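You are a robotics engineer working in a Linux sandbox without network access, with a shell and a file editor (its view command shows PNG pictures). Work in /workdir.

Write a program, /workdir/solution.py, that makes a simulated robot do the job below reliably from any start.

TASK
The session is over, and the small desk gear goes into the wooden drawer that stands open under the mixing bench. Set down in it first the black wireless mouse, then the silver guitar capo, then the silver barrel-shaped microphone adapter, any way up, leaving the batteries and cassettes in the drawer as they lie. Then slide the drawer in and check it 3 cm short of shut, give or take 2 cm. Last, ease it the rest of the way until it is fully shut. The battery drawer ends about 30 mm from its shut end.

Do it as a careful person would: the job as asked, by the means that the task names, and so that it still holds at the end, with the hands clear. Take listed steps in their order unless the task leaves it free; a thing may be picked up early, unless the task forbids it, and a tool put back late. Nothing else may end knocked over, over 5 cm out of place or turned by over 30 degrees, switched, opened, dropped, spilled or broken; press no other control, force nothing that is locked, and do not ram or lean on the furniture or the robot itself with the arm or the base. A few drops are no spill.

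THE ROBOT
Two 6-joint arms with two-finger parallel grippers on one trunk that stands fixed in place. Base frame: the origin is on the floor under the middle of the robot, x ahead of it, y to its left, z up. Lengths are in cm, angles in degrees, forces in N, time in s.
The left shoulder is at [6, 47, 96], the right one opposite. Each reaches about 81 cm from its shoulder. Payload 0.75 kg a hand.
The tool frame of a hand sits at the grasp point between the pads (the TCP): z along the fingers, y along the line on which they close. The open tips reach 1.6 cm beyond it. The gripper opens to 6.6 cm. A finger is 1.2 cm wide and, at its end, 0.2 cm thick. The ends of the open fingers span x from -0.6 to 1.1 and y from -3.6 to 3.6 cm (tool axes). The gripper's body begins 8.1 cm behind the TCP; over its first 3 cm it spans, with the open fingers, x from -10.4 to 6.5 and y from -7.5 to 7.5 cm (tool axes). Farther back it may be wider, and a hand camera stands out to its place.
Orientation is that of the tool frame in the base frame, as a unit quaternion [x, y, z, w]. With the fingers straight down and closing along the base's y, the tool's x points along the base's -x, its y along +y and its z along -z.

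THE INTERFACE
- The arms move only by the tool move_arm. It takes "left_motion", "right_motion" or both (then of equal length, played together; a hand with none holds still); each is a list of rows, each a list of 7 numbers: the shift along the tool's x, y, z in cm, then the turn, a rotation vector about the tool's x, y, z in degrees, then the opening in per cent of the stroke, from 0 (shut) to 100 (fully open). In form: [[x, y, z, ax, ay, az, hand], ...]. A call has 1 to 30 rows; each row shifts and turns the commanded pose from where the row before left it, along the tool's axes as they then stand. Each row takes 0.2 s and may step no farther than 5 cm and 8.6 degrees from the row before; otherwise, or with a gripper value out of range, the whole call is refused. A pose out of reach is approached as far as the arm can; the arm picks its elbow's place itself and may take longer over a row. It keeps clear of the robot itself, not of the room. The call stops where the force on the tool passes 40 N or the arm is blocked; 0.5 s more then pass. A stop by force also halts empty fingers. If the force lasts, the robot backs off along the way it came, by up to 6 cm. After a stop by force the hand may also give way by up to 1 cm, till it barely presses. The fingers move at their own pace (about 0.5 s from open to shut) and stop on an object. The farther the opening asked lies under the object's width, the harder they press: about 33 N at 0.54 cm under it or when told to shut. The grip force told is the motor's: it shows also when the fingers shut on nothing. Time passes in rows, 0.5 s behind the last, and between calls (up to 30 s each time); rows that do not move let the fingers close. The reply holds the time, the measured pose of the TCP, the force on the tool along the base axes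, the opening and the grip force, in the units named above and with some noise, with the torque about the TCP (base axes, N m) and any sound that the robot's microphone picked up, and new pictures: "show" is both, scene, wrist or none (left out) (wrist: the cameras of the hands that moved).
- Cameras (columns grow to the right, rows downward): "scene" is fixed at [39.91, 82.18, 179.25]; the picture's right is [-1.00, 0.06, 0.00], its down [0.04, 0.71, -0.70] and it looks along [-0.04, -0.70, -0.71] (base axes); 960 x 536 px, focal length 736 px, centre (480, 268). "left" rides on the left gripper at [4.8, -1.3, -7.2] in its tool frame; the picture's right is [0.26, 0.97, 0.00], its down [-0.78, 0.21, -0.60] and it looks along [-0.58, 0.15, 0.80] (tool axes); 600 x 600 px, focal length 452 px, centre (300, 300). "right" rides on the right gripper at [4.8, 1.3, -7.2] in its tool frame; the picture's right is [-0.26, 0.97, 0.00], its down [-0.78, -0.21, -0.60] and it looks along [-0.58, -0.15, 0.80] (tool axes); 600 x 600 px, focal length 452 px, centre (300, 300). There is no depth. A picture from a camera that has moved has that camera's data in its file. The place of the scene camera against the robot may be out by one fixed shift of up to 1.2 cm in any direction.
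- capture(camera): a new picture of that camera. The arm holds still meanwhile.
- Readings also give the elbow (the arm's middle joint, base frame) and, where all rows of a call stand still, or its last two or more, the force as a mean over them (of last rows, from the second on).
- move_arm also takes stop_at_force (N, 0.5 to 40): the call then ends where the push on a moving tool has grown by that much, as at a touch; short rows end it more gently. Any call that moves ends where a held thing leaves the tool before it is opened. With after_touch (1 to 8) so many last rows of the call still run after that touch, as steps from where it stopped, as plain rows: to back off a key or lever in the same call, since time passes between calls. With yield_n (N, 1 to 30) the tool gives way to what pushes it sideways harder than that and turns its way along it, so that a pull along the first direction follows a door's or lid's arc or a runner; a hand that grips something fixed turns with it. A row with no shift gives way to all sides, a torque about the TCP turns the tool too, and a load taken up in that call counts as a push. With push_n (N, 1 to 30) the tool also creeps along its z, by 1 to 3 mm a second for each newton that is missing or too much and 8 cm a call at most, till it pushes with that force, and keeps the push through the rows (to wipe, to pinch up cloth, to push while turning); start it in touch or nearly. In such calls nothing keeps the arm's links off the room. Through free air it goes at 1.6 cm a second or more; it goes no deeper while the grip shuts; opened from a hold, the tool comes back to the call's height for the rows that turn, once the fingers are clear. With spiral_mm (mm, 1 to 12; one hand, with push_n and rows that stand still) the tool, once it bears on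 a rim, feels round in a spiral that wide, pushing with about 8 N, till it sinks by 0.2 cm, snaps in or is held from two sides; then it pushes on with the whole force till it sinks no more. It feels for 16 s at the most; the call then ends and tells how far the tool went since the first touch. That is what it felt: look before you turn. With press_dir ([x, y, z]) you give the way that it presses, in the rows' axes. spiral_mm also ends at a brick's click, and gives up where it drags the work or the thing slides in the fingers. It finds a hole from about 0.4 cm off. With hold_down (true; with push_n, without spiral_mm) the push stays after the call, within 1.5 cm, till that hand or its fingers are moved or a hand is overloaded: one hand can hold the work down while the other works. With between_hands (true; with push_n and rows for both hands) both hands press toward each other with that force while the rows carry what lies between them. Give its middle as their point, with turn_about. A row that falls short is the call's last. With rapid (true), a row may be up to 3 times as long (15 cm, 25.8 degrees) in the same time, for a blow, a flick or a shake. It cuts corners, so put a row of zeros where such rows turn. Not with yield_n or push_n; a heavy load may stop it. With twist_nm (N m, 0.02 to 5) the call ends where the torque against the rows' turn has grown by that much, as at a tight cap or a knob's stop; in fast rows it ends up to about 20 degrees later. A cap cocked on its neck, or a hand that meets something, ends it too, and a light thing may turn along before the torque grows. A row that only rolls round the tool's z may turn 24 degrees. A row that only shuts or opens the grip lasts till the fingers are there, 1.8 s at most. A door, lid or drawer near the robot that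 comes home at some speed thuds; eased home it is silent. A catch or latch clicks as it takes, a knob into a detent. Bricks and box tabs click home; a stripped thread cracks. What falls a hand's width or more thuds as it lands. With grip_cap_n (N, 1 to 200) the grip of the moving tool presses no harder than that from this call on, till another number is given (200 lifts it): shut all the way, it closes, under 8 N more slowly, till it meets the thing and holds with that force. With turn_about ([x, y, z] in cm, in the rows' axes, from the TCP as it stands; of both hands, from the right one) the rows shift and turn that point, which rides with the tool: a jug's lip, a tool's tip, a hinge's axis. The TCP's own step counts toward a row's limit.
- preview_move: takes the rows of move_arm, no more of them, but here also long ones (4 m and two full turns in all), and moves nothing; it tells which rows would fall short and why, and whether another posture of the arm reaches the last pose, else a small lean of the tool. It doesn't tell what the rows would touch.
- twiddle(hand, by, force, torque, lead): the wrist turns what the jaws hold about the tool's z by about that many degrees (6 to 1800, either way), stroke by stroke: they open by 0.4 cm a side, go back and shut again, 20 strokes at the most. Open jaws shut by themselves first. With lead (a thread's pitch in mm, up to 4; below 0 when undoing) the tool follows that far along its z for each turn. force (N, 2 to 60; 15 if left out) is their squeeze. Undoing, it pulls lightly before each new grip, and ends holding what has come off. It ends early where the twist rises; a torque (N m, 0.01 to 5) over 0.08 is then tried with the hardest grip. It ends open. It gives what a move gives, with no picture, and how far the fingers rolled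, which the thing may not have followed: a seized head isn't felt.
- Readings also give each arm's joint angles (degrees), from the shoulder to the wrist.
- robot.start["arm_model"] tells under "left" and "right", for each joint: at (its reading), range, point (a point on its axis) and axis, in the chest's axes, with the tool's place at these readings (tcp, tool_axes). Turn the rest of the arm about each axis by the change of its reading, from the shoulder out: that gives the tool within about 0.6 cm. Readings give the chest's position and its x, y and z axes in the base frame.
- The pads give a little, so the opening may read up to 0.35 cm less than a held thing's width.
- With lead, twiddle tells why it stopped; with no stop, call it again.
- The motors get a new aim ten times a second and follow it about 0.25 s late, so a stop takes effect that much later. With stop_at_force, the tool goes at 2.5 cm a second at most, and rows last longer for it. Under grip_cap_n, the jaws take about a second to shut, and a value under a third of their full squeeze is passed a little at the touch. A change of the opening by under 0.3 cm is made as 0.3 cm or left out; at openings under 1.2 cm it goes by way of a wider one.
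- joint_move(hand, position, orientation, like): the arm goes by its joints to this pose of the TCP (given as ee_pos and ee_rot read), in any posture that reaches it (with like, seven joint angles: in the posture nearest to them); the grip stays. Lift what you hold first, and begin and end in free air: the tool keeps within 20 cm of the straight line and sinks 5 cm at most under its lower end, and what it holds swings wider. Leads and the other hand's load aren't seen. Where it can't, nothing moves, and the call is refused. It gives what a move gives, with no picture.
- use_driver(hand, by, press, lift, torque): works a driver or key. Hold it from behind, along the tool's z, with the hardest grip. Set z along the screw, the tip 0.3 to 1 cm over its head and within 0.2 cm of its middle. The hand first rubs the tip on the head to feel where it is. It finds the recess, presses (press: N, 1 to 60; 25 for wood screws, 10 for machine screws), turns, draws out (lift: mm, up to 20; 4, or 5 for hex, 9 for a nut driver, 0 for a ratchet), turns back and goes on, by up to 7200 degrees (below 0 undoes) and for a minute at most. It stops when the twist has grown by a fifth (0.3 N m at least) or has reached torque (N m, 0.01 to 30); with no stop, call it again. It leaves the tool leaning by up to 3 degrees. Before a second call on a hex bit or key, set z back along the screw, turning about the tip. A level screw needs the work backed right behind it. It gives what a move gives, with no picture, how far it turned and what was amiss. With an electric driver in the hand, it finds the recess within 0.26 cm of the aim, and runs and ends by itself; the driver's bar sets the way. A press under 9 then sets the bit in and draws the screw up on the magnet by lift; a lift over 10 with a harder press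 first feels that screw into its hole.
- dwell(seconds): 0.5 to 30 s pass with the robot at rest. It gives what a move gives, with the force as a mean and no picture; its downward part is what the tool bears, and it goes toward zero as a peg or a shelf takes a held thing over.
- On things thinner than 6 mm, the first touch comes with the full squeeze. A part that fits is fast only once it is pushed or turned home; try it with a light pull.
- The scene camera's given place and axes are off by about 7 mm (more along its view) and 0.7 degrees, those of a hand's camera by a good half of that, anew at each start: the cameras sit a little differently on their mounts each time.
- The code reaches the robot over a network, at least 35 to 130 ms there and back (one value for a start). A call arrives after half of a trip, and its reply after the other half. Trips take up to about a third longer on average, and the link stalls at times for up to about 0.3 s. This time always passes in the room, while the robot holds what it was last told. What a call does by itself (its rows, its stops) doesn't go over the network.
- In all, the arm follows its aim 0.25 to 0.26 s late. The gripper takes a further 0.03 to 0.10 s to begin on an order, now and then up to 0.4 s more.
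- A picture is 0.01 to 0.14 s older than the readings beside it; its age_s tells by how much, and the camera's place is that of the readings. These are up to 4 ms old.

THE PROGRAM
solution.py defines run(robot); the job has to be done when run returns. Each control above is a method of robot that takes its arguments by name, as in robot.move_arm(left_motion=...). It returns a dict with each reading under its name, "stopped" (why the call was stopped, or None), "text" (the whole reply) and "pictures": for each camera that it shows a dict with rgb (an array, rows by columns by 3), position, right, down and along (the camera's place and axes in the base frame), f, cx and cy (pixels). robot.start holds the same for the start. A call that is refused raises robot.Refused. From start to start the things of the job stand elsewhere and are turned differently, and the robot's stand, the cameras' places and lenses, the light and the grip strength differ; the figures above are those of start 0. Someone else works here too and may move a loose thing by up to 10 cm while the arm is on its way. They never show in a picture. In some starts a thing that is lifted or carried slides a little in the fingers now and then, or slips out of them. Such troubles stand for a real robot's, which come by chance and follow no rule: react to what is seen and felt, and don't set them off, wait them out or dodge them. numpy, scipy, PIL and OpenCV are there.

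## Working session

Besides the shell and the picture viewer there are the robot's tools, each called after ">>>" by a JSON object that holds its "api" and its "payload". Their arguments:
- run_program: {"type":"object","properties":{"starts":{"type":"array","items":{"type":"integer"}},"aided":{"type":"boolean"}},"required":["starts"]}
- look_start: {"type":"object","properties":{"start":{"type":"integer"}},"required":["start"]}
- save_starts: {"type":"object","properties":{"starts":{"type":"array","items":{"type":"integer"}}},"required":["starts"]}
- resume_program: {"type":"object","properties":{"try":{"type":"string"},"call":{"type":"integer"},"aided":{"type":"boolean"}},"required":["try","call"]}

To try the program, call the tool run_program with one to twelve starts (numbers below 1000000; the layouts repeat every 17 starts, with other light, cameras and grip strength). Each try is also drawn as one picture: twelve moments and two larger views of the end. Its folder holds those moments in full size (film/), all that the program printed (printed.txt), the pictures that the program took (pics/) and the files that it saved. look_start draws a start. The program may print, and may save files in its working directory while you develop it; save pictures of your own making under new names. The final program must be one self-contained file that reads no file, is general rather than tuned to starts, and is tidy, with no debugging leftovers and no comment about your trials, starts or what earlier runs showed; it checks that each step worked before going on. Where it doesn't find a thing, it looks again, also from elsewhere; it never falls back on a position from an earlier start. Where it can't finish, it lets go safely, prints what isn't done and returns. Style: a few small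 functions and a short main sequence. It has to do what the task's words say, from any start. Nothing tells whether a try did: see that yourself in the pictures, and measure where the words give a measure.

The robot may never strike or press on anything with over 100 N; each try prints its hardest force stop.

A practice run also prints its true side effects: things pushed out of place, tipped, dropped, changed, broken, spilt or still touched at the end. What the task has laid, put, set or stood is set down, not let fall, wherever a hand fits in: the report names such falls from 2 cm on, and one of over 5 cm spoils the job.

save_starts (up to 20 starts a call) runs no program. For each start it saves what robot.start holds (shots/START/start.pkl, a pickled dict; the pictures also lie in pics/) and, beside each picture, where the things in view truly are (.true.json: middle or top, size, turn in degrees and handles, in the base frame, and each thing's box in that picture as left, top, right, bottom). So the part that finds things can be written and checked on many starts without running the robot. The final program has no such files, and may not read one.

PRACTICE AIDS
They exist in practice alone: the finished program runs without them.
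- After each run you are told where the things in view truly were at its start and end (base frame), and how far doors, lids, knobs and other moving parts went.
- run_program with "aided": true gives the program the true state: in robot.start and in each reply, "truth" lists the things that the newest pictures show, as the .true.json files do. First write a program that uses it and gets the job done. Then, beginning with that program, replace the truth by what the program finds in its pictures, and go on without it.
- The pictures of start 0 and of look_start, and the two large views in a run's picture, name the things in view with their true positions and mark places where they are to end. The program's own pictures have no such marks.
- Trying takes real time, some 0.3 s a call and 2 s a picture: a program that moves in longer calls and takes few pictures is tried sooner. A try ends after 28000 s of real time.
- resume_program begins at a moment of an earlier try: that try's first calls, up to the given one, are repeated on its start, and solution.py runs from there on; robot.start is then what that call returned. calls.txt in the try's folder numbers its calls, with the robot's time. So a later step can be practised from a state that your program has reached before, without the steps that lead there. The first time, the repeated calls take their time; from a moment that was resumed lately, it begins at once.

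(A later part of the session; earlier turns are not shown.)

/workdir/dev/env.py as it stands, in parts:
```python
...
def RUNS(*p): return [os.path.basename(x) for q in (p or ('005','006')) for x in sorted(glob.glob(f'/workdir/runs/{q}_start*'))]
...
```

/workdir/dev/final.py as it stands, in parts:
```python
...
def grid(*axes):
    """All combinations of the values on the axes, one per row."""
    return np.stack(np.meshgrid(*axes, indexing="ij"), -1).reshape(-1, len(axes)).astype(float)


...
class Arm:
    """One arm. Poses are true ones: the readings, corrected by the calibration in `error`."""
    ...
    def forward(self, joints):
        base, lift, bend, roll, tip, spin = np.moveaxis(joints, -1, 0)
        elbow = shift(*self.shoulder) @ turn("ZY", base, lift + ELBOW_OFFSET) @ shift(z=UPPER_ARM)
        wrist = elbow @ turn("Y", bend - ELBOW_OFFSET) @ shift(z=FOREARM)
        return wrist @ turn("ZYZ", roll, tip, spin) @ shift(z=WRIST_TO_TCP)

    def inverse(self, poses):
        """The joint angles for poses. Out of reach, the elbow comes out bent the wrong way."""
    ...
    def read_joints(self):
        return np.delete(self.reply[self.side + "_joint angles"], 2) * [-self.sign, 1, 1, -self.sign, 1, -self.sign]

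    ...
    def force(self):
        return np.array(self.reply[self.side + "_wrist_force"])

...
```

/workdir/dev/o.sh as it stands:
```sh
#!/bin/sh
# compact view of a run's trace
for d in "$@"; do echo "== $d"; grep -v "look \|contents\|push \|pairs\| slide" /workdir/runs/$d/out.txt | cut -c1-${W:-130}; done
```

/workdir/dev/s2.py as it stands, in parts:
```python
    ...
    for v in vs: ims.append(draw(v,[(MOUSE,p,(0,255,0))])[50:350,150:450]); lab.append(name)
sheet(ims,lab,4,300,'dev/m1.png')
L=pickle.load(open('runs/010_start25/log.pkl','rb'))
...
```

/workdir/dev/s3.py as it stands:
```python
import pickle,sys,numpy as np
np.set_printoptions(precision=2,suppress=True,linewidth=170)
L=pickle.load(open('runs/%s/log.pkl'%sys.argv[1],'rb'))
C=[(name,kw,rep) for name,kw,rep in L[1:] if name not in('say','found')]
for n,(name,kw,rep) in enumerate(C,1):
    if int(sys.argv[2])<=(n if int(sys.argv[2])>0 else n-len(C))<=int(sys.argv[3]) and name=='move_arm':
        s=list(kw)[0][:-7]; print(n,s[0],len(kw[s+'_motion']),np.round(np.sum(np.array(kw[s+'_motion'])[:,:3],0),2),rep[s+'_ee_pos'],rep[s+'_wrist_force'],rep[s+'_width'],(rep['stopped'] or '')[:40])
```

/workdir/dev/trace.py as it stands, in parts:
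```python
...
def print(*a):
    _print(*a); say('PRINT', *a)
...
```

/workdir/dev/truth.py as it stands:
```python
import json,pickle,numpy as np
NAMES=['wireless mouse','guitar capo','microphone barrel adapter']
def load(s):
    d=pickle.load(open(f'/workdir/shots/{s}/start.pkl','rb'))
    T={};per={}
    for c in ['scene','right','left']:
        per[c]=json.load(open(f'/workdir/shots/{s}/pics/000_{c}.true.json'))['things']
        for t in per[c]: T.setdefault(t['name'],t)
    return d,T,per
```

```bash
cd /workdir; W=120 dev/o.sh 011_start27 011_start30 011_start40; grep -h "STOP\|home\|seen" runs/011_start28/out.txt runs/011_start31/out.txt runs/011_start33/out.txt | cut -c1-130; grep -h "hover match" runs/01[01]*/out.txt | awk '{printf "%s ",$5}'
```

```text
== 011_start27
 41    96 desk (49.4 -2.7 0.0 1) 22.0
 41    96 find mouse (60.7 24.6 84.0 -148) | 0.79(60.7 24.6 83.3 -148) 0.43(66.2 -13.4 83.2 58) 0.35(59.5 -16.4 83.8 138
 41    96 find capo (65.5 -13.2 84.0 -16) | 0.69(65.5 -13.2 84.0 -16) 0.59(66.0 -13.7 83.9 77 flipped) 0.34(54.9 -15.4 8
 41    96 find adapter (56.9 -17.6 84.0 -122) | 0.59(56.9 -17.6 83.6 -122)
 45   126 find mouse (60.5 24.4 84.0 -147) | 0.72(60.5 24.4 83.5 -147) 0.72(60.5 24.4 83.5 33)
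 45   126 transfer mouse left  cost 2.9 [-56.  33.   0.] w 5.5 6.6 -> (41.5 -10.0 71.9 -175) [-85.  36.   5.] wary
 49   139  hover match 0.79 (60.3 24.9 83.7 -147)
 62   152  feel [ 0.03  0.11 -0.47] [-11.9   1.8   4. ] w 6.58
 63   154  width 5.45 32.7
 80   179  feel [ 0.08 -0.12 -0.45] [ 13.  -17.6  -1.7] w 5.43
 88   194 find mouse (41.4 -10.1 71.6 3) | 0.80(41.4 -10.1 70.8 3) 0.66(76.8 -7.3 84.5 159) 0.59(54.1 -37.7 84.2 77)
 95   222 find capo (65.5 -13.1 84.0 -17) | 0.77(65.5 -13.1 83.9 -17) 0.77(65.6 -13.2 84.0 -16) 0.62(66.0 -13.7 83.8 74 
 95   222 transfer capo right  cost 9.3 [-8. 40.  0.] w 4.8 6.6 -> (40.9 -18.7 72.1 -89) [-89.  37.   7.] wary
 99   232  hover match 0.79 (65.7 -13.3 83.6 -16)
112   247  feel [-0.14 -0.08  2.1 ] [-15.1 -12.5  -1.5] w 6.6
113   248  width 0.0 25.5
114   250 PRINT capo: the fingers did not close on it properly
119   266 find capo (65.5 -13.2 84.0 -16) | 0.76(65.6 -13.1 83.9 -16) 0.76(65.5 -13.2 84.0 -16) 0.62(66.0 -13.7 83.8 75 
119   266 transfer capo right  cost 9.1 [-8. 40.  0.] w 4.8 6.6 -> (39.8 -18.7 72.5 -89) [-89.  26.   0.] 
131   286  feel [-0.05 -0.18 -0.14] [-17.5 -14.5   0.4] w 6.6
132   288  width 4.35 33.2
158   322  feel [ 0.05 -0.08 -1.1 ] [-6.9  7.7  7.5] w 4.46
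167   340 find capo (40.2 -19.5 71.6 -90) | 0.79(40.2 -19.5 71.8 -90) 0.79(40.2 -19.5 71.6 -89) 0.55(39.6 -19.9 71.7 1 f
171   353 find adapter (57.2 -17.0 84.0 -120) | 0.62(57.2 -17.0 83.6 -120) 0.62(57.2 -17.0 83.7 -120) 0.34(55.5 -22.8 84
171   353 transfer adapter right  cost 1.0 [-116.  -11.    2.] w 1.8 4.7 -> (35.4 -15.2 72.0 -89) [-89.  -7.  -8.] wary
175   367  hover match 0.70 (57.0 -17.1 84.2 -121)
186   377  feel [-0.03  0.04 -0.19] [-12.8  -8.7   3.6] w 4.62
187   379  width 1.66 33.3
211   411  feel [ 0.08  0.14 -0.59] [1.1 1.8 1.7] w 1.66
219   427 find adapter (35.2 -15.1 71.6 88) | 0.55(35.2 -15.1 71.6 88) 0.55(35.1 -15.1 71.9 -92)
236   483  seen 2.9
236   483 PRINT drawer: halted 2.9 cm short of shut
255   513    TEXT .59, 125.6]
left joints allow a turn about the tool's z of: [310.0, -30.0]
chest position: [-0.02, -0.0, 96.0]
chest axes: [[1.0, 0.0, 0.0003], [0.0, 1.0, -0.0001], [-0.0003, 0.0001, 1.0]]
heard: thud
258   516  home True -0.13 [-30.2  21.6  13.6]
265   537  seen -0.1
265   537 PRINT drawer: shut
267   546 end
== 011_start30
 42   104 desk (54.7 -3.2 0.0 -0) 22.0
 42   104 find mouse (61.5 3.8 84.0 -157) | 0.80(61.5 3.8 83.4 -157) 0.46(58.7 -6.9 83.2 -111) 0.35(58.3 -23.8 83.4 120)
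 42   104 find capo (58.8 -6.8 84.0 -6) | 0.69(58.8 -6.8 83.8 -6) 0.60(58.9 -7.4 84.0 85 flipped) 0.54(35.4 -17.5 71.5 -
 42   104 find adapter (62.1 -23.8 84.0 59) | 0.59(62.1 -23.8 83.5 59) 0.52(35.2 -11.6 72.0 -90)
 46   135 find mouse (61.3 4.0 84.0 23) | 0.83(61.3 4.0 83.6 23) 0.82(61.3 4.0 83.7 24) 0.67(62.3 -37.9 83.9 97)
 46   135 transfer mouse left  cost 5.3 [-64.  40.   9.] w 5.5 6.6 -> (47.5 -10.2 71.9 2) [-84.  44.  11.] wary
 50   147  hover match 0.81 (60.9 4.6 84.0 27)
 63   163  feel [ 0.06  0.07 -0.43] [-22.4  15.    2.6] w 6.59
 64   164  width 5.36 33.3
 84   191  feel [ 0.02 -0.01 -0.73] [ 16.7 -17.5  -6. ] w 5.36
 92   206 find mouse (47.1 -10.4 71.6 -179) | 0.78(47.1 -10.4 71.1 -179) 0.69(81.4 -8.9 84.7 -109) 0.63(74.7 -37.8 84.1 
 99   232 find capo (58.8 -6.8 84.0 -6) | 0.75(58.8 -6.8 83.8 -6) 0.75(58.9 -6.8 83.6 -5) 0.60(58.9 -7.3 83.7 85 flipped
 99   232 transfer capo right  cost 7.1 [-2. 35. -0.] w 4.8 6.6 -> (42.7 -18.9 72.6 -93) [-92.  20.  -2.] wary
102   242  hover match 0.79 (59.0 -7.0 83.5 -4)
110   252  feel [-0.19 -0.14  0.22] [-15.6 -17.   -0.6] w 6.59
111   253  width 0.0 24.9
112   256 PRINT capo: the fingers did not close on it properly
117   268 find capo (72.9 -9.6 84.0 31) | 0.66(72.9 -9.6 83.9 31) 0.52(72.0 -8.6 84.0 13 flipped) 0.38(52.7 -19.4 71.7 -
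121   285 find capo (72.8 -9.5 84.0 29) | 0.71(72.8 -9.5 83.8 29) 0.71(72.8 -9.4 83.8 30) 0.54(72.4 -10.2 83.9 119 flipp
121   285 transfer capo right  cost 12.1 [26. 49. -0.] w 1.2 3.0 -> (49.6 -19.6 73.0 10) [10. 24.  0.] wary
125   295  hover match 0.75 (72.8 -9.5 83.5 30)
138   312  feel [-0.02 -0.03 -0.68] [-27.  -19.3   3.8] w 2.99
139   314  width 1.12 33.0
141   317    STOP stopped in row 5 (right hand): the force on the tool passed its limit at 40 N (the reading bend 33.1
142   318    STOP stopped in row 4 (right hand): the force on the tool passed its limit at 40 N (the reading bend 33.7
143   320    STOP stopped in row 4 (right hand): the force on the tool passed its limit at 40 N (the reading bend 38.9
144   322    STOP stopped in row 7 (right hand): the force on the tool passed its limit at 40 N (the reading bend 42.1
161   347  feel [-0.2   0.01 -1.14] [7.3 6.8 1.1] w 1.12
169   365 find capo (49.3 -19.6 71.6 8) | 0.74(49.3 -19.6 71.2 8) 0.74(49.3 -19.6 71.3 8) 0.54(49.7 -20.1 71.6 100 flipp
173   378 find adapter (62.1 -23.7 84.0 59) | 0.64(62.1 -23.7 83.5 59) 0.63(62.0 -23.7 83.6 59) 0.31(75.4 -34.7 84.0 -10
173   378 transfer adapter right  cost 0.8 [-122.  -17.   -2.] w 1.8 4.8 -> (41.1 -16.0 72.1 92) [-89. -11.  -9.] wary
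177   392  hover match 0.68 (62.1 -23.6 84.1 58)
188   405  feel [-0.   -0.07 -0.46] [-17.3  -6.2   1.5] w 4.9
189   406  width 1.66 33.0
205   431  feel [ 0.21  0.26 -0.87] [9.5 7.4 0.8] w 1.66
213   449 find adapter (40.6 -15.6 71.6 -92) | 0.51(40.6 -15.6 71.6 -92) 0.51(40.6 -15.6 71.5 -92)
228   499  seen 3.0
228   499 PRINT drawer: halted 3.0 cm short of shut
250   538    STOP stopped in row 2 (right hand): the force on the tool passed its limit at 53 N (the reading bend 88.1
250   538  home True -0.23 [ 2.5  4.  -1.9]
257   557  seen -0.0
257   557 PRINT drawer: shut
259   566 end
== 011_start40
 41    95 desk (54.6 1.9 0.0 0) 22.1
 41    95 find mouse (68.2 18.4 84.0 -104) | 0.78(68.2 18.4 83.9 -104) 0.47(66.3 -12.5 83.5 52) 0.32(58.5 -19.0 83.4 -10
 41    95 find capo (64.4 -10.6 84.0 -145) | 0.70(64.4 -10.6 84.3 -145) 0.51(65.2 -11.6 84.3 -161 flipped) 0.36(60.7 -16
 41    95 find adapter (60.9 -20.3 84.0 15) | 0.57(60.9 -20.3 84.3 15)
 45   126 find mouse (68.4 18.5 84.0 74) | 0.81(68.4 18.5 83.8 74) 0.80(68.4 18.5 83.8 -106) 0.23(63.8 5.3 84.0 -23)
 45   126 transfer mouse left  cost 2.9 [-16.  38.   0.] w 5.5 6.6 -> (48.7 -5.1 71.9 42) [-48.  35.   2.] wary
 48   134  hover match 0.76 (68.3 18.6 83.8 77)
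 60   146  feel [ 0.12 -0.03  0.03] [-23.6  10.    3. ] w 6.59
 61   148  width 5.45 30.0
 63   153    STOP stopped in row 13 (left hand): the held thing left the tool; the commanded pose is now the bend 44.5
 63   153 PRINT mouse: it slipped out of the fingers
 67   164 find mouse (62.2 8.0 84.0 -128) | 0.76(62.2 8.0 83.8 -128) 0.74(62.4 7.9 83.8 53) 0.64(61.3 -33.5 84.4 -98)
 71   177 find mouse (62.2 8.0 84.0 53) | 0.78(62.2 8.0 83.9 53) 0.78(62.2 8.0 83.9 54) 0.30(57.5 -4.3 84.4 44)
 71   177 transfer mouse left  cost 3.0 [-37.  37.  -1.] w 5.5 6.6 -> (46.9 -6.1 72.0 42) [-47.  34.  -6.] wary
 76   187  hover match 0.77 (62.0 8.2 84.1 53)
 87   198  feel [-0.05  0.05  0.09] [-20.3  12.2   2.6] w 6.55
 88   200  width 5.45 29.6
107   224  feel [0.05 0.06 2.07] [ 0.6 -0.5 -3.5] w 5.45
114   238 find mouse (46.4 -6.3 71.6 33) | 0.67(46.4 -6.3 70.9 33) 0.57(59.1 -33.6 84.3 70) 0.39(44.1 -6.5 71.4 -84)
121   263 find capo (64.9 -10.3 84.0 -144) | 0.78(64.9 -10.3 84.2 -144) 0.77(64.8 -10.3 84.3 -144) 0.54(64.6 -9.9 84.1 -
121   263 transfer capo right  cost 8.6 [38. 33.  1.] w 1.2 3.3 -> (41.0 -13.7 72.5 1) [-180.   18.    1.] wary
128   274  hover match 0.77 (64.8 -10.1 84.1 -144)
141   288  feel [-0.17 -0.15  1.87] [-20.6  -9.8  -2.9] w 3.31
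142   289  width 0.0 23.6
143   291 PRINT capo: the fingers did not close on it properly
148   304 find capo (64.9 -10.3 84.0 -144) | 0.75(64.9 -10.3 84.3 -144) 0.75(64.9 -10.2 84.1 -144) 0.55(65.8 -11.1 83.6 
148   304 transfer capo right  cost 8.4 [35. 38.  0.] w 1.2 3.0 -> (40.6 -13.3 72.8 -6) [172.  22.   5.] 
160   322  feel [0.05 0.04 0.04] [ 0.4 -1.8  2.1] w 3.0
161   324  width 1.1 29.9
163   327    STOP stopped in row 6 (right hand): the held thing left the tool; the commanded pose is now the bend 37.7
163   327 PRINT capo: it slipped out of the fingers
167   339 find capo (65.6 -9.2 84.0 -140) | 0.73(65.6 -9.1 84.0 -141) 0.73(65.6 -9.2 84.0 -140) 0.51(65.3 -8.7 84.0 -51 
171   354 find capo (65.3 -9.4 84.0 -141) | 0.76(65.3 -9.4 84.3 -141) 0.76(65.3 -9.4 84.3 -141) 0.55(66.5 -10.0 83.4 -15
171   354 transfer capo right  cost 9.7 [33. 34.  0.] w 1.2 4.6 -> (42.6 -13.9 72.3 72) [-106.   20.   -7.] 
187   376  feel [-0.02 -0.01  2.1 ] [-23.8 -13.1  -3. ] w 4.6
188   377  width 0.0 23.4
189   379 PRINT capo: the fingers did not close on it properly
194   391 find capo (65.4 -9.3 84.0 -141) | 0.73(65.4 -9.3 84.3 -141) 0.73(65.4 -9.2 84.1 -141) 0.55(66.5 -10.0 83.5 -15
194   391 transfer capo right  cost 9.8 [32. 35.  0.] w 1.2 4.7 -> (42.8 -14.0 72.3 74) [-104.   20.   -6.] 
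208   411  feel [-0.01  0.01  0.04] [-19.8 -11.2   0.4] w 4.67
209   412  width 1.1 29.9
240   453  feel [-0.04  0.17 -0.75] [ 5.4  7.9 13.5] w 1.12
249   473 find capo (42.9 -13.9 71.6 76) | 0.85(42.9 -13.9 71.9 76) 0.84(42.9 -13.8 71.4 76) 0.60(40.9 19.0 71.6 81 flip
253   486 find adapter (61.6 -20.2 84.0 -167) | 0.65(61.6 -20.2 84.0 -167) 0.65(61.7 -20.2 84.0 -167) 0.31(58.1 -28.8 84
253   486 transfer adapter right  cost 3.1 [16. 15.  3.] w 1.8 5.5 -> (39.0 -4.3 72.0 -88) [93. 18. 15.] wary
256   493  hover match 0.78 (62.1 -20.0 83.6 -167)
267   504  feel [0.1  0.19 0.15] [-10.8  -3.4   1.4] w 5.45
268   506  width 1.65 29.7
286   530  feel [0.09 0.13 0.15] [5.9 4.3 2.5] w 1.65
294   548 find adapter (39.2 -4.9 71.6 92) | 0.68(40.5 21.0 71.5 177) 0.58(39.2 -4.9 71.8 92) 0.58(39.2 -4.9 71.7 -88)
311   605  seen 2.7
311   605 PRINT drawer: halted 2.7 cm short of shut
332   637    STOP stopped in row 2 (left hand): the force on the tool passed its limit at 40 N (the readings bend 88.8
332   637  home True 0.12 [ 0.3 -4.5  0.6]
339   659  seen -0.2
339   659 PRINT drawer: shut
341   668 end
196   432  seen 3.0
217   470    STOP stopped in row 2 (right hand): the force on the tool passed its limit at 40 N (the reading bend 87.8
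217   470  home True -0.09 [-1.2 -2.7  0.8]
224   489  seen -0.1
192   418  seen 3.2
214   457    STOP stopped in row 2 (right hand): the force on the tool passed its limit at 40 N (the reading bend 87.7
214   457  home True -0.01 [ 1.   2.5 -1.6]
221   476  seen -0.0
204   430  seen 3.0
225   466  home True 0.03 [-29.2 -18.3  12.7]
232   484  seen -0.0
0.77 0.73 0.75 0.60 0.79 0.79 0.70 0.61 0.92 0.67 0.81 0.79 0.75 0.68 0.81 0.82 0.56 0.80 0.29 0.87 0.58 0.76 0.77 0.77 0.78 
```

```bash
cd /workdir && python dev/s3.py 011_start27 99 112; echo; python dev/s3.py 011_start40 96 107; echo; python dev/s3.py 011_start27 241 258; echo;  python dev/s3.py 011_start30 235 250
```

```text
100 r 10 [-2.44 -0.11  4.86] [65.13, -12.56, 88.76] [-10.8, -7.9, 2.4] 6.6 
101 r 2 [ 0.46 -0.38  0.28] [64.87, -12.91, 87.59] [10.3, 9.2, 1.7] 6.6 
102 r 2 [-0.56 -0.05 -0.5 ] [64.86, -13.13, 87.21] [20.7, 16.6, -0.5] 6.6 
103 r 2 [-0.79  0.13 -0.85] [64.81, -13.18, 87.28] [26.4, 20.5, -3.6] 6.6 
104 r 2 [-0.71  0.19 -0.73] [64.89, -12.88, 88.42] [28.8, 23.0, -2.7] 6.6 
105 r 2 [0.25 0.01 0.31] [64.8, -12.93, 88.01] [28.4, 23.0, -3.1] 6.6 
106 r 2 [0.19 0.07 0.36] [64.89, -12.85, 88.27] [-8.3, -6.9, -5.0] 6.6 
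107 r 2 [ 0.26 -0.03  0.31] [65.08, -12.82, 89.06] [-17.2, -14.8, -2.4] 6.6 
108 r 2 [ 0.4  -0.1   0.19] [64.92, -12.76, 89.07] [-20.3, -16.1, -1.8] 6.6 
109 r 2 [ 0.26 -0.1   0.3 ] [64.98, -12.91, 89.05] [-23.5, -19.7, -0.2] 6.6 
110 r 2 [ 0.3  -0.02  0.27] [65.05, -12.91, 88.97] [-4.7, -3.8, 4.8] 6.6 
111 r 2 [ 0.36 -0.02  0.22] [64.97, -12.89, 88.51] [5.2, 4.9, 5.1] 6.6 
112 r 2 [-0.52 -0.05 -0.6 ] [64.79, -13.0, 88.36] [-15.1, -12.5, -1.5] 6.6 

96 l 2 [-0.5  -0.24 -0.56] [48.04, -5.88, 75.51] [12.7, -13.5, -5.8] 5.45 
97 l 2 [-0.61 -0.01 -0.59] [47.87, -5.67, 75.3] [19.4, -24.4, -11.2] 5.45 
98 l 3 [-0.91 -0.14 -0.61] [48.16, -5.53, 75.77] [1.2, -0.5, -9.6] 5.45 
99 l 2 [-0.5  -0.3  -0.23] [48.22, -5.95, 76.31] [7.7, -8.8, -9.5] 5.45 
100 l 2 [0.22 0.17 0.31] [48.43, -5.97, 76.49] [6.8, -6.4, -8.1] 5.45 
101 l 2 [0.35 0.05 0.23] [48.42, -6.01, 76.54] [2.4, -1.7, -4.1] 5.45 
102 l 2 [0.45 0.05 0.17] [48.24, -6.05, 76.64] [-8.1, 8.6, -3.1] 5.45 
103 l 2 [0.34 0.2  0.22] [48.34, -6.08, 76.7] [-1.4, 0.6, -3.1] 5.45 
104 l 2 [0.4  0.13 0.19] [48.19, -5.99, 76.36] [13.3, -16.5, -5.1] 5.45 
105 l 2 [0.26 0.21 0.27] [48.2, -5.8, 76.24] [-5.8, 5.2, -1.6] 5.45 
106 l 2 [0.18 0.09 0.35] [48.32, -5.91, 76.35] [3.6, -5.6, -0.5] 5.45 
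107 l 2 [-0.45 -0.17 -0.64] [48.26, -5.81, 76.27] [0.6, -0.5, -3.5] 5.45 

241 l 17 [-2.07  0.06  3.06] [45.36, 6.56, 76.93] [-17.2, 14.5, 9.9] 0.0 
242 l 6 [-0.56  0.02  0.94] [46.23, 6.36, 76.7] [-19.1, 15.2, 9.5] 0.0 
243 l 2 [-0.07  0.    0.13] [46.45, 6.33, 76.72] [-19.8, 16.6, 7.9] 0.0 
244 l 2 [-0.07  0.    0.13] [46.67, 6.35, 76.68] [-14.5, 9.0, 6.3] 0.0 
245 l 2 [-0.07  0.    0.13] [46.74, 6.35, 76.67] [-17.3, 13.4, 9.0] 0.0 
246 l 2 [-0.07  0.    0.13] [46.82, 6.33, 76.67] [-18.8, 15.9, 7.4] 0.0 
247 l 2 [-0.07  0.    0.13] [46.92, 6.38, 76.68] [-19.1, 12.9, 8.6] 0.0 
248 l 2 [-0.07  0.    0.13] [47.09, 6.37, 76.63] [-19.8, 14.8, 9.2] 0.0 
249 l 2 [-0.07  0.    0.13] [47.31, 6.38, 76.62] [-19.6, 15.4, 10.0] 0.0 
250 l 2 [-0.07  0.    0.13] [47.46, 6.35, 76.61] [-20.4, 15.0, 9.6] 0.0 
251 l 2 [-0.07  0.    0.13] [47.63, 6.38, 76.59] [-17.6, 11.0, 8.0] 0.0 
252 l 2 [-0.06  0.    0.13] [47.77, 6.37, 76.55] [-20.5, 16.6, 9.4] 0.0 
253 l 2 [-0.06  0.    0.13] [47.96, 6.37, 76.57] [-18.4, 14.3, 8.9] 0.0 
254 l 2 [-0.06  0.    0.13] [48.04, 6.4, 76.53] [-17.2, 11.9, 8.9] 0.0 
255 l 2 [-0.06  0.    0.13] [48.25, 6.41, 76.48] [-17.3, 10.1, 7.9] 0.0 
256 l 2 [-0.08 -0.    0.13] [48.3, 6.39, 76.47] [-25.3, 20.0, 11.5] 0.0 
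257 l 2 [-0.08 -0.    0.13] [48.3, 6.37, 76.47] [-27.8, 21.1, 12.0] 0.0 
258 l 2 [-0.08 -0.    0.13] [48.3, 6.32, 76.44] [-30.2, 21.6, 13.6] 0.0 

235 r 3 [-0.23  0.02  0.33] [52.63, -13.79, 76.42] [-26.7, -15.5, 14.8] 0.0 
236 r 2 [-0.08  0.01  0.12] [52.78, -13.79, 76.41] [-27.3, -16.7, 13.0] 0.0 
237 r 2 [-0.08  0.01  0.12] [53.0, -13.76, 76.4] [-28.1, -18.9, 13.2] 0.0 
238 r 2 [-0.08  0.01  0.12] [53.12, -13.77, 76.4] [-27.7, -18.5, 12.8] 0.0 
239 r 2 [-0.08  0.01  0.12] [53.18, -13.78, 76.39] [-26.6, -15.6, 13.5] 0.0 
240 r 2 [-0.08  0.01  0.12] [53.43, -13.77, 76.38] [-24.5, -13.7, 12.0] 0.0 
241 r 2 [-0.08  0.01  0.12] [53.51, -13.78, 76.38] [-28.4, -16.9, 12.0] 0.0 
242 r 2 [-0.08  0.01  0.12] [53.61, -13.78, 76.38] [-27.7, -15.9, 14.5] 0.0 
243 r 2 [-0.08  0.01  0.12] [53.75, -13.77, 76.37] [-27.3, -16.9, 12.7] 0.0 
244 r 2 [-0.08  0.01  0.12] [53.97, -13.77, 76.37] [-27.1, -16.5, 13.6] 0.0 
245 r 2 [-0.08  0.01  0.12] [54.02, -13.79, 76.38] [-27.5, -16.0, 13.0] 0.0 
246 r 2 [-0.08  0.01  0.12] [54.29, -13.77, 76.35] [-27.4, -17.1, 12.1] 0.0 
247 r 2 [-0.08  0.01  0.12] [54.42, -13.79, 76.35] [-27.7, -18.1, 12.6] 0.0 
248 r 2 [-0.08  0.    0.12] [54.53, -13.75, 76.34] [-26.4, -15.4, 11.3] 0.0 
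249 r 2 [-0.08  0.    0.12] [54.62, -13.77, 76.36] [-28.4, -17.1, 12.1] 0.0 
250 r 2 [-0.08  0.    0.12] [54.63, -13.79, 76.3] [2.5, 4.0, -1.9] 0.0 stopped in row 2 (right hand): the force
```

```bash
cd /workdir && cat > dev/s4.py <<'EOF'
import pickle,glob,numpy as np
for d in sorted(glob.glob('runs/0*')):
    try: L=pickle.load(open(d+'/log.pkl','rb'))
    except Exception: continue
    C=[(name,kw,rep) for name,kw,rep in L[1:] if name not in('say','found')]
    out=[]
    for n,(name,kw,rep) in enumerate(C,1):
        t=rep.get('text','')
        if 'heard' in t:
            s=[k for k in kw if k.endswith('_motion')]
            out.append((n,len(C),t[t.index('heard'):][:30].strip(), np.round(np.linalg.norm(np.array(kw[s[0]])[:,:3],axis=1).max(),2) if s else None))
    print(d[5:],out)
EOF
python dev/s4.py; cat > dev/s5.py <<'EOF'
import sys; sys.path.insert(0,'dev')
from env import *
def lags(run):
    L=pickle.load(open(f'runs/{run}/log.pkl','rb'))
    class R: start=L[0][2]
    arms={s:Arm(R,s) for s in('left','right')}; cmd={s:a.forward(a.read_joints()) for s,a in arms.items()}; out=[]; n=0
    for name,kw,rep in L[1:]:
        if name in('say','found'): continue
        n+=1
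        if name!='move_arm': continue
        s=list(kw)[0][:-7]; a=arms[s]; q0=a.read_joints(); a.reply=rep; c0=a.inverse(cmd[s])
        for r in kw[s+'_motion']:
            T=np.eye(4); T[:3,3]=r[:3]; T[:3,:3]=Rotation.from_rotvec(r[3:6],degrees=True).as_matrix(); cmd[s]=cmd[s]@T
        if rep['stopped']: cmd[s]=a.forward(a.read_joints())
        c=a.inverse(cmd[s]); q=a.read_joints()
        out.append(dict(n=n,side=s,q=q,c=c,dq=q-q0,dc=c-c0,f=a.force(),stop=bool(rep['stopped']),rows=len(kw[s+'_motion']),t=rep['t']))
    return out
if __name__=='__main__':
    np.set_printoptions(precision=2,suppress=True,linewidth=200,formatter={'float':lambda x:'%5.2f'%x})
    for o in lags(sys.argv[1]):
        if int(sys.argv[2])<=o['n']<=int(sys.argv[3]): print(o['n'],'dc',o['dc'][:5],'dq',o['dq'][:5],'lag',(o['c']-o['q']),'b%.0f'%o['q'][2])
EOF
python dev/s5.py 011_start27 96 112
```

```text
96 dc [13.47  5.94  8.47 -34.93 -23.38] dq [13.40  5.40  8.70 -34.90 -23.70] lag [ 0.06  0.42  0.31 -0.54  0.16  0.07] b57
97 dc [ 0.14  0.65 -0.71  0.07  0.58] dq [ 0.20  0.80 -0.20  0.00  0.80] lag [-0.00  0.27 -0.20 -0.48 -0.06  0.15] b57
98 dc [-0.06 -0.15 -0.52  0.06 -0.21] dq [ 0.00  0.20 -0.70  0.00  0.10] lag [-0.06 -0.08 -0.02 -0.42 -0.37  0.12] b56
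100 dc [-3.81 11.60 -18.37  4.06  2.89] dq [-3.70 12.20 -20.30  4.40  3.50] lag [-0.17 -0.68  1.91 -0.76 -0.98  0.74] b36
101 dc [-0.12 -0.63  2.06 -0.49 -0.64] dq [-0.10  0.00  2.00 -0.20 -0.60] lag [-0.19 -1.31  1.97 -1.05 -1.03  0.80] b38
102 dc [-0.01 -0.72  0.23 -0.30 -0.11] dq [-0.10  0.00  0.80 -0.50 -0.50] lag [-0.09 -2.02  1.40 -0.85 -0.64  0.60] b38
103 dc [ 0.10 -0.74 -0.53  0.20  0.37] dq [ 0.00 -0.10 -0.10  0.00  0.30] lag [ 0.00 -2.66  0.96 -0.65 -0.57  0.41] b38
104 dc [ 0.09 -0.63 -0.44  0.20  0.07] dq [ 0.10 -0.80 -0.30  0.20  0.00] lag [-0.01 -2.49  0.83 -0.65 -0.51  0.31] b38
105 dc [-0.02  0.33  0.09 -0.14 -0.26] dq [ 0.00 -0.30  1.20 -0.30 -0.80] lag [-0.02 -1.86 -0.28 -0.50  0.03  0.08] b39
106 dc [-0.02  0.79 -0.82  0.00  0.16] dq [ 0.00  0.00 -0.30  0.00 -0.10] lag [-0.04 -1.06 -0.80 -0.49  0.30  0.13] b39
107 dc [-0.02  0.69 -0.74  0.12  0.53] dq [ 0.00  0.00 -1.30  0.00  0.80] lag [-0.06 -0.37 -0.24 -0.38  0.03 -0.02] b38
108 dc [-0.02  0.31 -0.20  0.51  0.68] dq [ 0.00  0.10 -0.40  0.80  0.70] lag [-0.07 -0.16 -0.04 -0.67  0.01  0.19] b37
109 dc [-0.02  0.24  0.27 -0.33 -0.09] dq [ 0.00  0.20 -0.40 -0.20  0.40] lag [-0.09 -0.12  0.63 -0.80 -0.49  0.26] b37
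110 dc [-0.02  0.04  0.63 -0.12 -0.46] dq [ 0.00  0.10  0.00 -0.30 -0.20] lag [-0.11 -0.18  1.26 -0.62 -0.75  0.21] b37
111 dc [-0.02 -0.03  0.67  0.16 -0.32] dq [ 0.00  0.10  0.60  0.10 -0.40] lag [-0.13 -0.31  1.33 -0.55 -0.66  0.40] b38
112 dc [ 0.00 -0.35 -0.85  0.41  1.00] dq [ 0.00  0.00  0.00  0.30  0.60] lag [-0.12 -0.66  0.48 -0.44 -0.26  0.22] b38Traceback (most recent call last):
  File "/workdir/dev/s4.py", line 5, in <module>
    C=[(name,kw,rep) for name,kw,rep in L[1:] if name not in('say','found')]
                         ^^^^^^^^^^^
ValueError: too many values to unpack (expected 3)
```

```bash
cd /workdir && sed -i "s/    C=\[(name,kw,rep) for name,kw,rep in L\[1:\] if name not in('say','found')\]/    C=[x for x in L[1:] if len(x)==3 and x[0] not in('say','found') and isinstance(x[2],dict)]/" dev/s4.py && python dev/s4.py; cat > dev/s6.py <<'EOF'
from s5 import *
import matplotlib; matplotlib.use('Agg'); import matplotlib.pyplot as plt
fig,ax=plt.subplots(2,3,figsize=(15,8))
for run in RUNS('011'):
    O=[o for o in lags(run) if not o['stop'] and o['rows']<8 and o['q'][2]<85]
    dq=np.array([o['dq'] for o in O]); lag=np.array([o['c']-o['q'] for o in O])
    for j in range(6):
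        ax.flat[j].plot(np.clip(dq[:,j],-3,3)+np.random.normal(0,0.02,len(dq)),lag[:,j],'.',ms=3); ax.flat[j].grid(True); ax.flat[j].set_title('joint %d lag vs dq'%j)
plt.tight_layout(); plt.savefig('dev/m1.png',dpi=80)
EOF
cd dev && python -c "import matplotlib" && cd .. && PYTHONPATH=dev python dev/s6.py
```

```text
002_start0 []
004_start3 []
004_start4 []
005_start0 []
005_start5 []
006_start1 []
006_start12 []
006_start15 []
006_start2 []
006_start3 []
006_start4 []
006_start7 []
006_start9 [(234, 243, 'heard: thud\nstops so far: 10,', np.float64(0.2))]
010_start23 []
010_start25 []
011_start27 [(255, 267, 'heard: thud', np.float64(0.15))]
011_start28 []
011_start30 []
011_start31 []
011_start33 []
011_start40 []Traceback (most recent call last):
  File "<string>", line 1, in <module>
    import matplotlib
ModuleNotFoundError: No module named 'matplotlib'
```

```bash
cd /workdir && cat > dev/s6.py <<'EOF'
from s5 import *
np.set_printoptions(precision=2,suppress=True,linewidth=200,formatter={'float':lambda x:'%5.2f'%x})
for run in RUNS('011'):
  A=lags(run)
  for side in('left','right'):
    O=[o for o in A if not o['stop'] and o['side']==side and o['q'][2]<85]
    dq=np.array([o['dq'] for o in O]); dc=np.array([o['dc'] for o in O]); lag=np.array([o['c']-o['q'] for o in O]); rows=np.array([o['rows'] for o in O])
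    s=''
    for j in range(5):
        for sg in(1,-1):
            m=(sg*dq[:,j]>0.25)&(rows<8)
            s+=' %5.2f(%.2f)'%(np.median(lag[m,j]),lag[m,j].std()) if m.sum()>1 else ' '*12
        s+=' |'
    print(run[-2:],side[0],s)
EOF
PYTHONPATH=dev python dev/s6.py; python dev/s5.py 011_start40 93 107;  python dev/s5.py 011_start27 250 258
```

```text
93 dc [-0.03  5.71  3.57 -0.61 -9.83] dq [ 0.00  3.00  3.20 -0.50 -9.70] lag [-0.00  0.89  0.35 -0.70 -0.42  0.30] b55
94 dc [-0.04  8.05 -0.10 -0.87 -4.98] dq [ 0.20  8.80 -0.20 -0.70 -4.80] lag [-0.24  0.15  0.45 -0.87 -0.60  0.37] b55
95 dc [-0.17 -0.86  0.31 -0.12 -0.28] dq [-0.10  0.00  0.00 -0.20 -0.40] lag [-0.31 -0.71  0.76 -0.79 -0.48  0.41] b55
96 dc [-0.07 -0.85  0.29  0.09  0.13] dq [-0.30  0.00  0.00  0.70  0.10] lag [-0.07 -1.56  1.05 -1.40 -0.44  1.14] b55
97 dc [ 0.24 -0.84  0.28 -0.63  0.05] dq [ 0.30 -0.20  0.80 -1.90 -0.20] lag [-0.14 -2.20  0.53 -0.13 -0.20 -0.31] b56
98 dc [-0.07 -0.65 -0.51  1.31  0.24] dq [ 0.00 -0.50  0.00  1.80  0.20] lag [-0.20 -2.35  0.01 -0.62 -0.16  0.20] b56
99 dc [-0.07 -0.15 -0.51 -0.51  0.03] dq [-0.10 -0.10 -0.60 -0.80  0.10] lag [-0.17 -2.40  0.11 -0.33 -0.23 -0.27] b55
100 dc [ 0.02  0.43 -0.05  0.22 -0.40] dq [ 0.00 -0.10  0.00  0.70 -0.40] lag [-0.15 -1.86  0.06 -0.81 -0.24  0.23] b55
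101 dc [ 0.02  0.32  0.01 -0.45  0.15] dq [ 0.00 -0.10 -0.10  0.00 -0.10] lag [-0.12 -1.45  0.17 -1.26  0.01  0.71] b55
102 dc [ 0.02  0.17  0.19 -0.41  0.42] dq [ 0.00  0.00 -0.30 -0.70  0.90] lag [-0.10 -1.28  0.65 -0.97 -0.47  0.33] b55
103 dc [ 0.02  0.13  0.49  0.28 -0.45] dq [ 0.00  0.00  0.00  0.40 -0.20] lag [-0.08 -1.14  1.14 -1.09 -0.71  0.57] b55
104 dc [ 0.02  0.10  0.49 -0.12 -0.21] dq [ 0.00  0.00  0.70 -0.80 -0.70] lag [-0.05 -1.04  0.93 -0.40 -0.23  0.10] b56
105 dc [ 0.03  0.46 -0.29  0.65  0.20] dq [ 0.00  0.00  0.00  0.80  0.40] lag [-0.03 -0.58  0.64 -0.55 -0.43 -0.03] b56
106 dc [ 0.02  0.58 -0.33 -0.17 -0.27] dq [ 0.00  0.00  0.00 -0.20 -0.60] lag [-0.00 -0.01  0.31 -0.53 -0.10 -0.23] b56
107 dc [ 0.01 -0.92  0.22  0.14  0.70] dq [ 0.10  0.00  0.00  0.00  0.50] lag [-0.09 -0.93  0.53 -0.39  0.11 -0.08] b56
250 dc [ 0.08  0.23 -0.20  0.47  0.21] dq [ 0.10  0.10 -0.20  0.00  0.00] lag [ 0.94 -0.78 -0.92  0.53 -0.22 -0.17] b87
251 dc [ 0.08  0.24 -0.21  0.47  0.21] dq [ 0.10  0.30 -0.10  1.00  0.20] lag [ 0.92 -0.85 -1.03  0.00 -0.21  0.14] b87
252 dc [ 0.09  0.24 -0.21  0.46  0.21] dq [ 0.10  0.20 -0.30  0.10  0.10] lag [ 0.91 -0.81 -0.94  0.36 -0.10 -0.14] b87
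253 dc [ 0.09  0.24 -0.21  0.46  0.21] dq [ 0.10  0.30 -0.40  0.30  0.30] lag [ 0.90 -0.87 -0.75  0.52 -0.19 -0.52] b86
254 dc [ 0.09  0.24 -0.22  0.46  0.21] dq [ 0.00  0.20  0.00  0.60  0.30] lag [ 0.98 -0.83 -0.97  0.38 -0.27 -0.19] b86
255 dc [ 0.09  0.24 -0.22  0.45  0.22] dq [ 0.20  0.30 -0.20  0.80  0.20] lag [ 0.87 -0.88 -0.99  0.03 -0.26  0.34] b86
256 dc [ 0.15  0.09 -0.24 -0.00 -0.12] dq [ 0.00  0.10 -0.10  0.10  0.00] lag [ 1.02 -0.89 -1.14 -0.07 -0.37  0.42] b86
257 dc [ 0.15  0.09 -0.25 -0.00 -0.12] dq [ 0.00  0.00 -0.10 -0.10  0.00] lag [ 1.18 -0.80 -1.28  0.02 -0.49  0.50] b86
258 dc [ 0.15  0.09 -0.25 -0.01 -0.12] dq [ 0.00  0.20 -0.20  0.00  0.00] lag [ 1.33 -0.90 -1.33  0.02 -0.61  0.59] b86Traceback (most recent call last):
  File "/workdir/dev/s6.py", line 1, in <module>
    from s5 import *
  File "/workdir/dev/s5.py", line 2, in <module>
    from env import *
  File "/workdir/dev/env.py", line 4, in <module>
    for _f in sorted(glob.glob('/workdir/src/[a-y]_*.py')): exec(compile(open(_f).read(),_f,'exec'))
                                                            ~~~~^^^^^^^^^^^^^^^^^^^^^^^^^^^^^^^^^^^^
  File "/workdir/src/a_head.py", line 11, in <module>
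    import cv2
ModuleNotFoundError: No module named 'cv2'
```

```bash
cd /workdir && python dev/s6.py
```

```text
27 l  -0.29(0.40) -0.16(0.07) | -0.50(0.48) -3.03(0.55) |  0.20(0.30) -0.34(0.35) | -1.21(0.25) -1.49(0.47) |  0.39(0.10)  0.04(0.32) |
27 r   0.07(0.12) -0.26(0.21) |  0.60(0.62) -2.14(0.26) |  0.58(0.55)  0.15(0.50) | -0.52(0.20) -0.55(0.49) | -0.03(0.43) -0.08(0.52) |
28 l              -0.15(0.11) |  0.36(0.15) -2.39(0.45) |  0.23(0.21) -0.17(0.35) |  0.14(0.34) -0.22(0.36) | -0.02(0.25) -0.21(0.28) |
28 r              -0.07(0.08) |  0.41(0.21) -2.04(0.08) |  0.99(0.46)  0.05(0.44) | -0.09(0.36) -0.31(0.33) |  0.03(0.17) -0.31(0.40) |
30 l   0.10(0.01) -0.16(0.02) |  0.29(0.18) -1.97(0.34) |  0.06(0.25) -0.14(0.40) |  0.17(0.53)  0.07(0.49) | -0.13(0.32) -0.13(0.24) |
30 r   0.27(0.06) -0.00(0.06) |  0.15(0.26) -2.23(0.30) |  0.35(0.18) -0.44(0.46) | -0.41(0.33) -0.71(0.27) | -0.16(0.58) -0.12(0.44) |
31 l                          | -0.83(0.13) -3.11(0.16) | -0.22(0.13) -1.00(0.27) | -1.51(0.37) -1.28(0.59) |  0.32(0.24) -0.22(0.16) |
31 r   0.16(0.04) -0.06(0.05) |  0.22(0.24) -1.09(1.32) |  0.74(0.53)  0.34(0.65) | -0.32(0.29) -0.58(0.29) | -0.16(0.46) -0.19(0.39) |
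33 l                          |                         |                         |                         |                         |
33 r   0.07(0.19) -0.07(0.13) |  0.01(0.30)             |  0.31(0.34) -0.16(0.56) | -0.08(0.31)  0.13(0.28) |  0.05(0.25) -0.32(0.30) |
40 l   0.06(0.13) -0.03(0.03) |  0.53(0.86) -1.77(0.45) |  0.34(0.44) -0.00(0.71) | -0.59(0.53) -0.59(0.71) |  0.10(0.45) -0.16(0.38) |
40 r   0.19(0.17)  0.13(0.15) |  0.36(0.41) -2.07(0.29) |  0.64(0.63)  0.01(0.90) |  0.21(0.62) -0.12(0.47) |  0.16(0.40) -0.09(0.35) |
```

```bash
cd /workdir && cat > dev/s7.py <<'EOF'
import pickle,glob,sys,numpy as np
np.set_printoptions(precision=0,suppress=True,linewidth=200)
for p in sys.argv[1:]:
  for d in sorted(glob.glob('runs/%s*'%p)):
    L=pickle.load(open(d+'/log.pkl','rb'))
    C=[x for x in L[1:] if len(x)==3 and x[0]=='move_arm']
    F=[]
    for name,kw,rep in C[-50:]:
        s=list(kw)[0][:-7]
        if rep[s+'_width']<0.1 and rep[s+'_ee_pos'][2]<79 and rep[s+'_wrist_force'][0]<-8: F.append(rep[s+'_wrist_force']); side=s; q=rep[s+'_joint angles']
    if F: print(d[5:],side[0],len(F),np.median(F,0),'norm med %.0f max %.0f'%(np.median(np.linalg.norm(F,axis=1)),np.linalg.norm(F,axis=1).max()),np.array(q))
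EOF
python dev/s7.py 005 006 010 011; python - <<'EOF'
import pickle
L=pickle.load(open('/workdir/runs/011_start30/log.pkl','rb'))
C=[x for x in L[1:] if len(x)==3 and x[0] not in('say','found')]
print(C[249][2]['text'][:700])
EOF
```

```text
005_start0 l 13 [-26.  20.  11.] norm med 35 max 36 [ 59.  57.   0.  73. -81.  46. 121.]
005_start5 r 12 [-19. -14.   9.] norm med 25 max 26 [ 54.  52.   0.  86. -88.  46. 125.]
006_start1 l 12 [-25.  13.  12.] norm med 31 max 33 [  44.   48.    0.   94. -100.   39.  129.]
006_start12 r 12 [-22. -10.  11.] norm med 27 max 40 [  39.   44.    0.  104. -107.   39.  141.]
006_start15 r 7 [-17.  -9.  10.] norm med 21 max 37 [  40.   43.    0.  106. -106.   36.  144.]
006_start2 l 11 [-27.  12.  12.] norm med 31 max 33 [  46.   41.    0.  111. -107.   44.  144.]
006_start3 r 11 [-24. -14.  10.] norm med 28 max 31 [ 53.  50.   0.  88. -84.  46. 130.]
006_start4 r 12 [-18. -17.   8.] norm med 26 max 39 [ 58.  52.   0.  84. -94.  44. 121.]
006_start7 r 11 [-24. -12.  11.] norm med 28 max 33 [  38.   51.    0.   87. -102.   31.  126.]
006_start9 l 10 [-18.  -0.  10.] norm med 21 max 33 [ 37.  39.   0. 116. -83.  51. 148.]
010_start25 r 19 [-25. -12.   9.] norm med 29 max 35 [ 57.  50.   0.  91. -96.  46. 138.]
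011_start27 l 23 [-19.  15.   9.] norm med 26 max 40 [ 58.  54.   0.  86. -96.  48. 138.]
011_start28 r 21 [-20. -17.  11.] norm med 29 max 37 [  58.   54.    0.   88. -102.   48.  137.]
011_start30 r 21 [-27. -16.  13.] norm med 34 max 36 [ 47.  51.   0.  88. -96.  40. 129.]
011_start31 r 21 [-22. -16.  12.] norm med 30 max 38 [  58.   54.    0.   88. -101.   49.  137.]
011_start33 r 20 [-24. -17.  12.] norm med 31 max 37 [  58.   54.    0.   87. -100.   49.  135.]
011_start40 l 21 [-24.  14.  11.] norm med 30 max 38 [ 46.  52.   0.  89. -94.  36. 131.]
t: 538.0
left_ee_pos: [29.68, 49.14, 107.84]
left_ee_rot: [-0.015, 0.998, -0.046, 0.05]
left_wrist_force: [0.5, -0.7, -0.6]
left_moment: [0.02, -0.02, 0.0]
left_width: 6.55
left_grip_force: 0.1
left_joint angles: [-10.3, -26.2, 0.0, 112.2, 6.1, 89.3, -8.5]
left_elbow: [-1.78, 45.61, 125.58]
right_ee_pos: [54.63, -13.79, 76.3]
right_ee_rot: [0.011, 0.879, -0.015, 0.476]
right_wrist_force: [2.5, 4.0, -1.9]
right_moment: [-0.05, -0.14, -0.29]
right_width: 0.0
right_grip_force: 0.1
right_joint angles: [46.8, 51.4, 0.0, 88.1, -95.4, 39.6, 128.3]
right_elbow: [24.6, -27.18, 109.98]
right joints allow a turn about the tool's z of: [40.0, -300.0]
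chest position: [-0.01, -0.02, 96.0]
chest axes: [[1.
```

```bash
cd /workdir && python dev/s3.py 011_start30 100 114; python dev/logs.py 011_start30 "23<=i<=25" 3 400; ls runs/011_start30/film | tr '\n' ' '
```

```text
100 r 28 [-2.68  6.24  5.65] [53.6, -6.25, 91.29] [1.5, 0.8, 4.9] 6.59 
101 r 2 [0.37 0.19 0.18] [53.41, -6.07, 90.94] [0.1, -1.2, 5.2] 6.59 
103 r 7 [-2.06  0.08  4.53] [57.42, -6.15, 87.77] [-24.3, -24.5, -0.8] 6.59 
104 r 2 [-0.71 -0.05 -0.41] [57.74, -6.12, 88.52] [-17.9, -18.8, 0.2] 6.59 
105 r 2 [ 0.23 -0.06  0.33] [57.97, -6.1, 88.49] [7.3, 9.0, 4.9] 6.59 
106 r 2 [ 0.44 -0.08  0.18] [57.62, -6.37, 86.98] [14.2, 16.0, 2.3] 6.59 
107 r 2 [0.11 0.23 0.4 ] [57.82, -6.24, 87.14] [-2.6, -2.5, 2.4] 6.59 
108 r 2 [0.31 0.07 0.27] [57.77, -6.13, 86.97] [-12.4, -12.6, 0.1] 6.59 
109 r 2 [ 0.22 -0.1   0.33] [57.68, -6.19, 86.75] [-21.8, -23.0, 0.8] 6.59 
110 r 2 [-0.46 -0.02 -0.66] [57.64, -6.33, 86.74] [-15.6, -17.0, -0.6] 6.59 
111 r 3 [ 0.  0. -0.] [57.55, -6.22, 86.76] [-5.9, -5.9, 0.6] 0.0 
112 r 3 [0. 0. 0.] [57.54, -6.22, 86.75] [3.3, 3.7, -0.6] 6.59 
113 r 4 [-2.07 -0.1  -3.  ] [57.31, -6.55, 87.9] [-3.2, -4.6, -8.8] 6.59 
114 r 16 [  3.61  -1.15 -11.14] [49.07, -7.75, 97.79] [21.2, 21.2, 2.8] 6.59 
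00_0s.png 01_28s.png 02_52s.png 03_78s.png 04_130s.png 05_160s.png 06_202s.png 07_245s.png 08_311s.png 09_388s.png 10_458s.png 11_566s.png 
```

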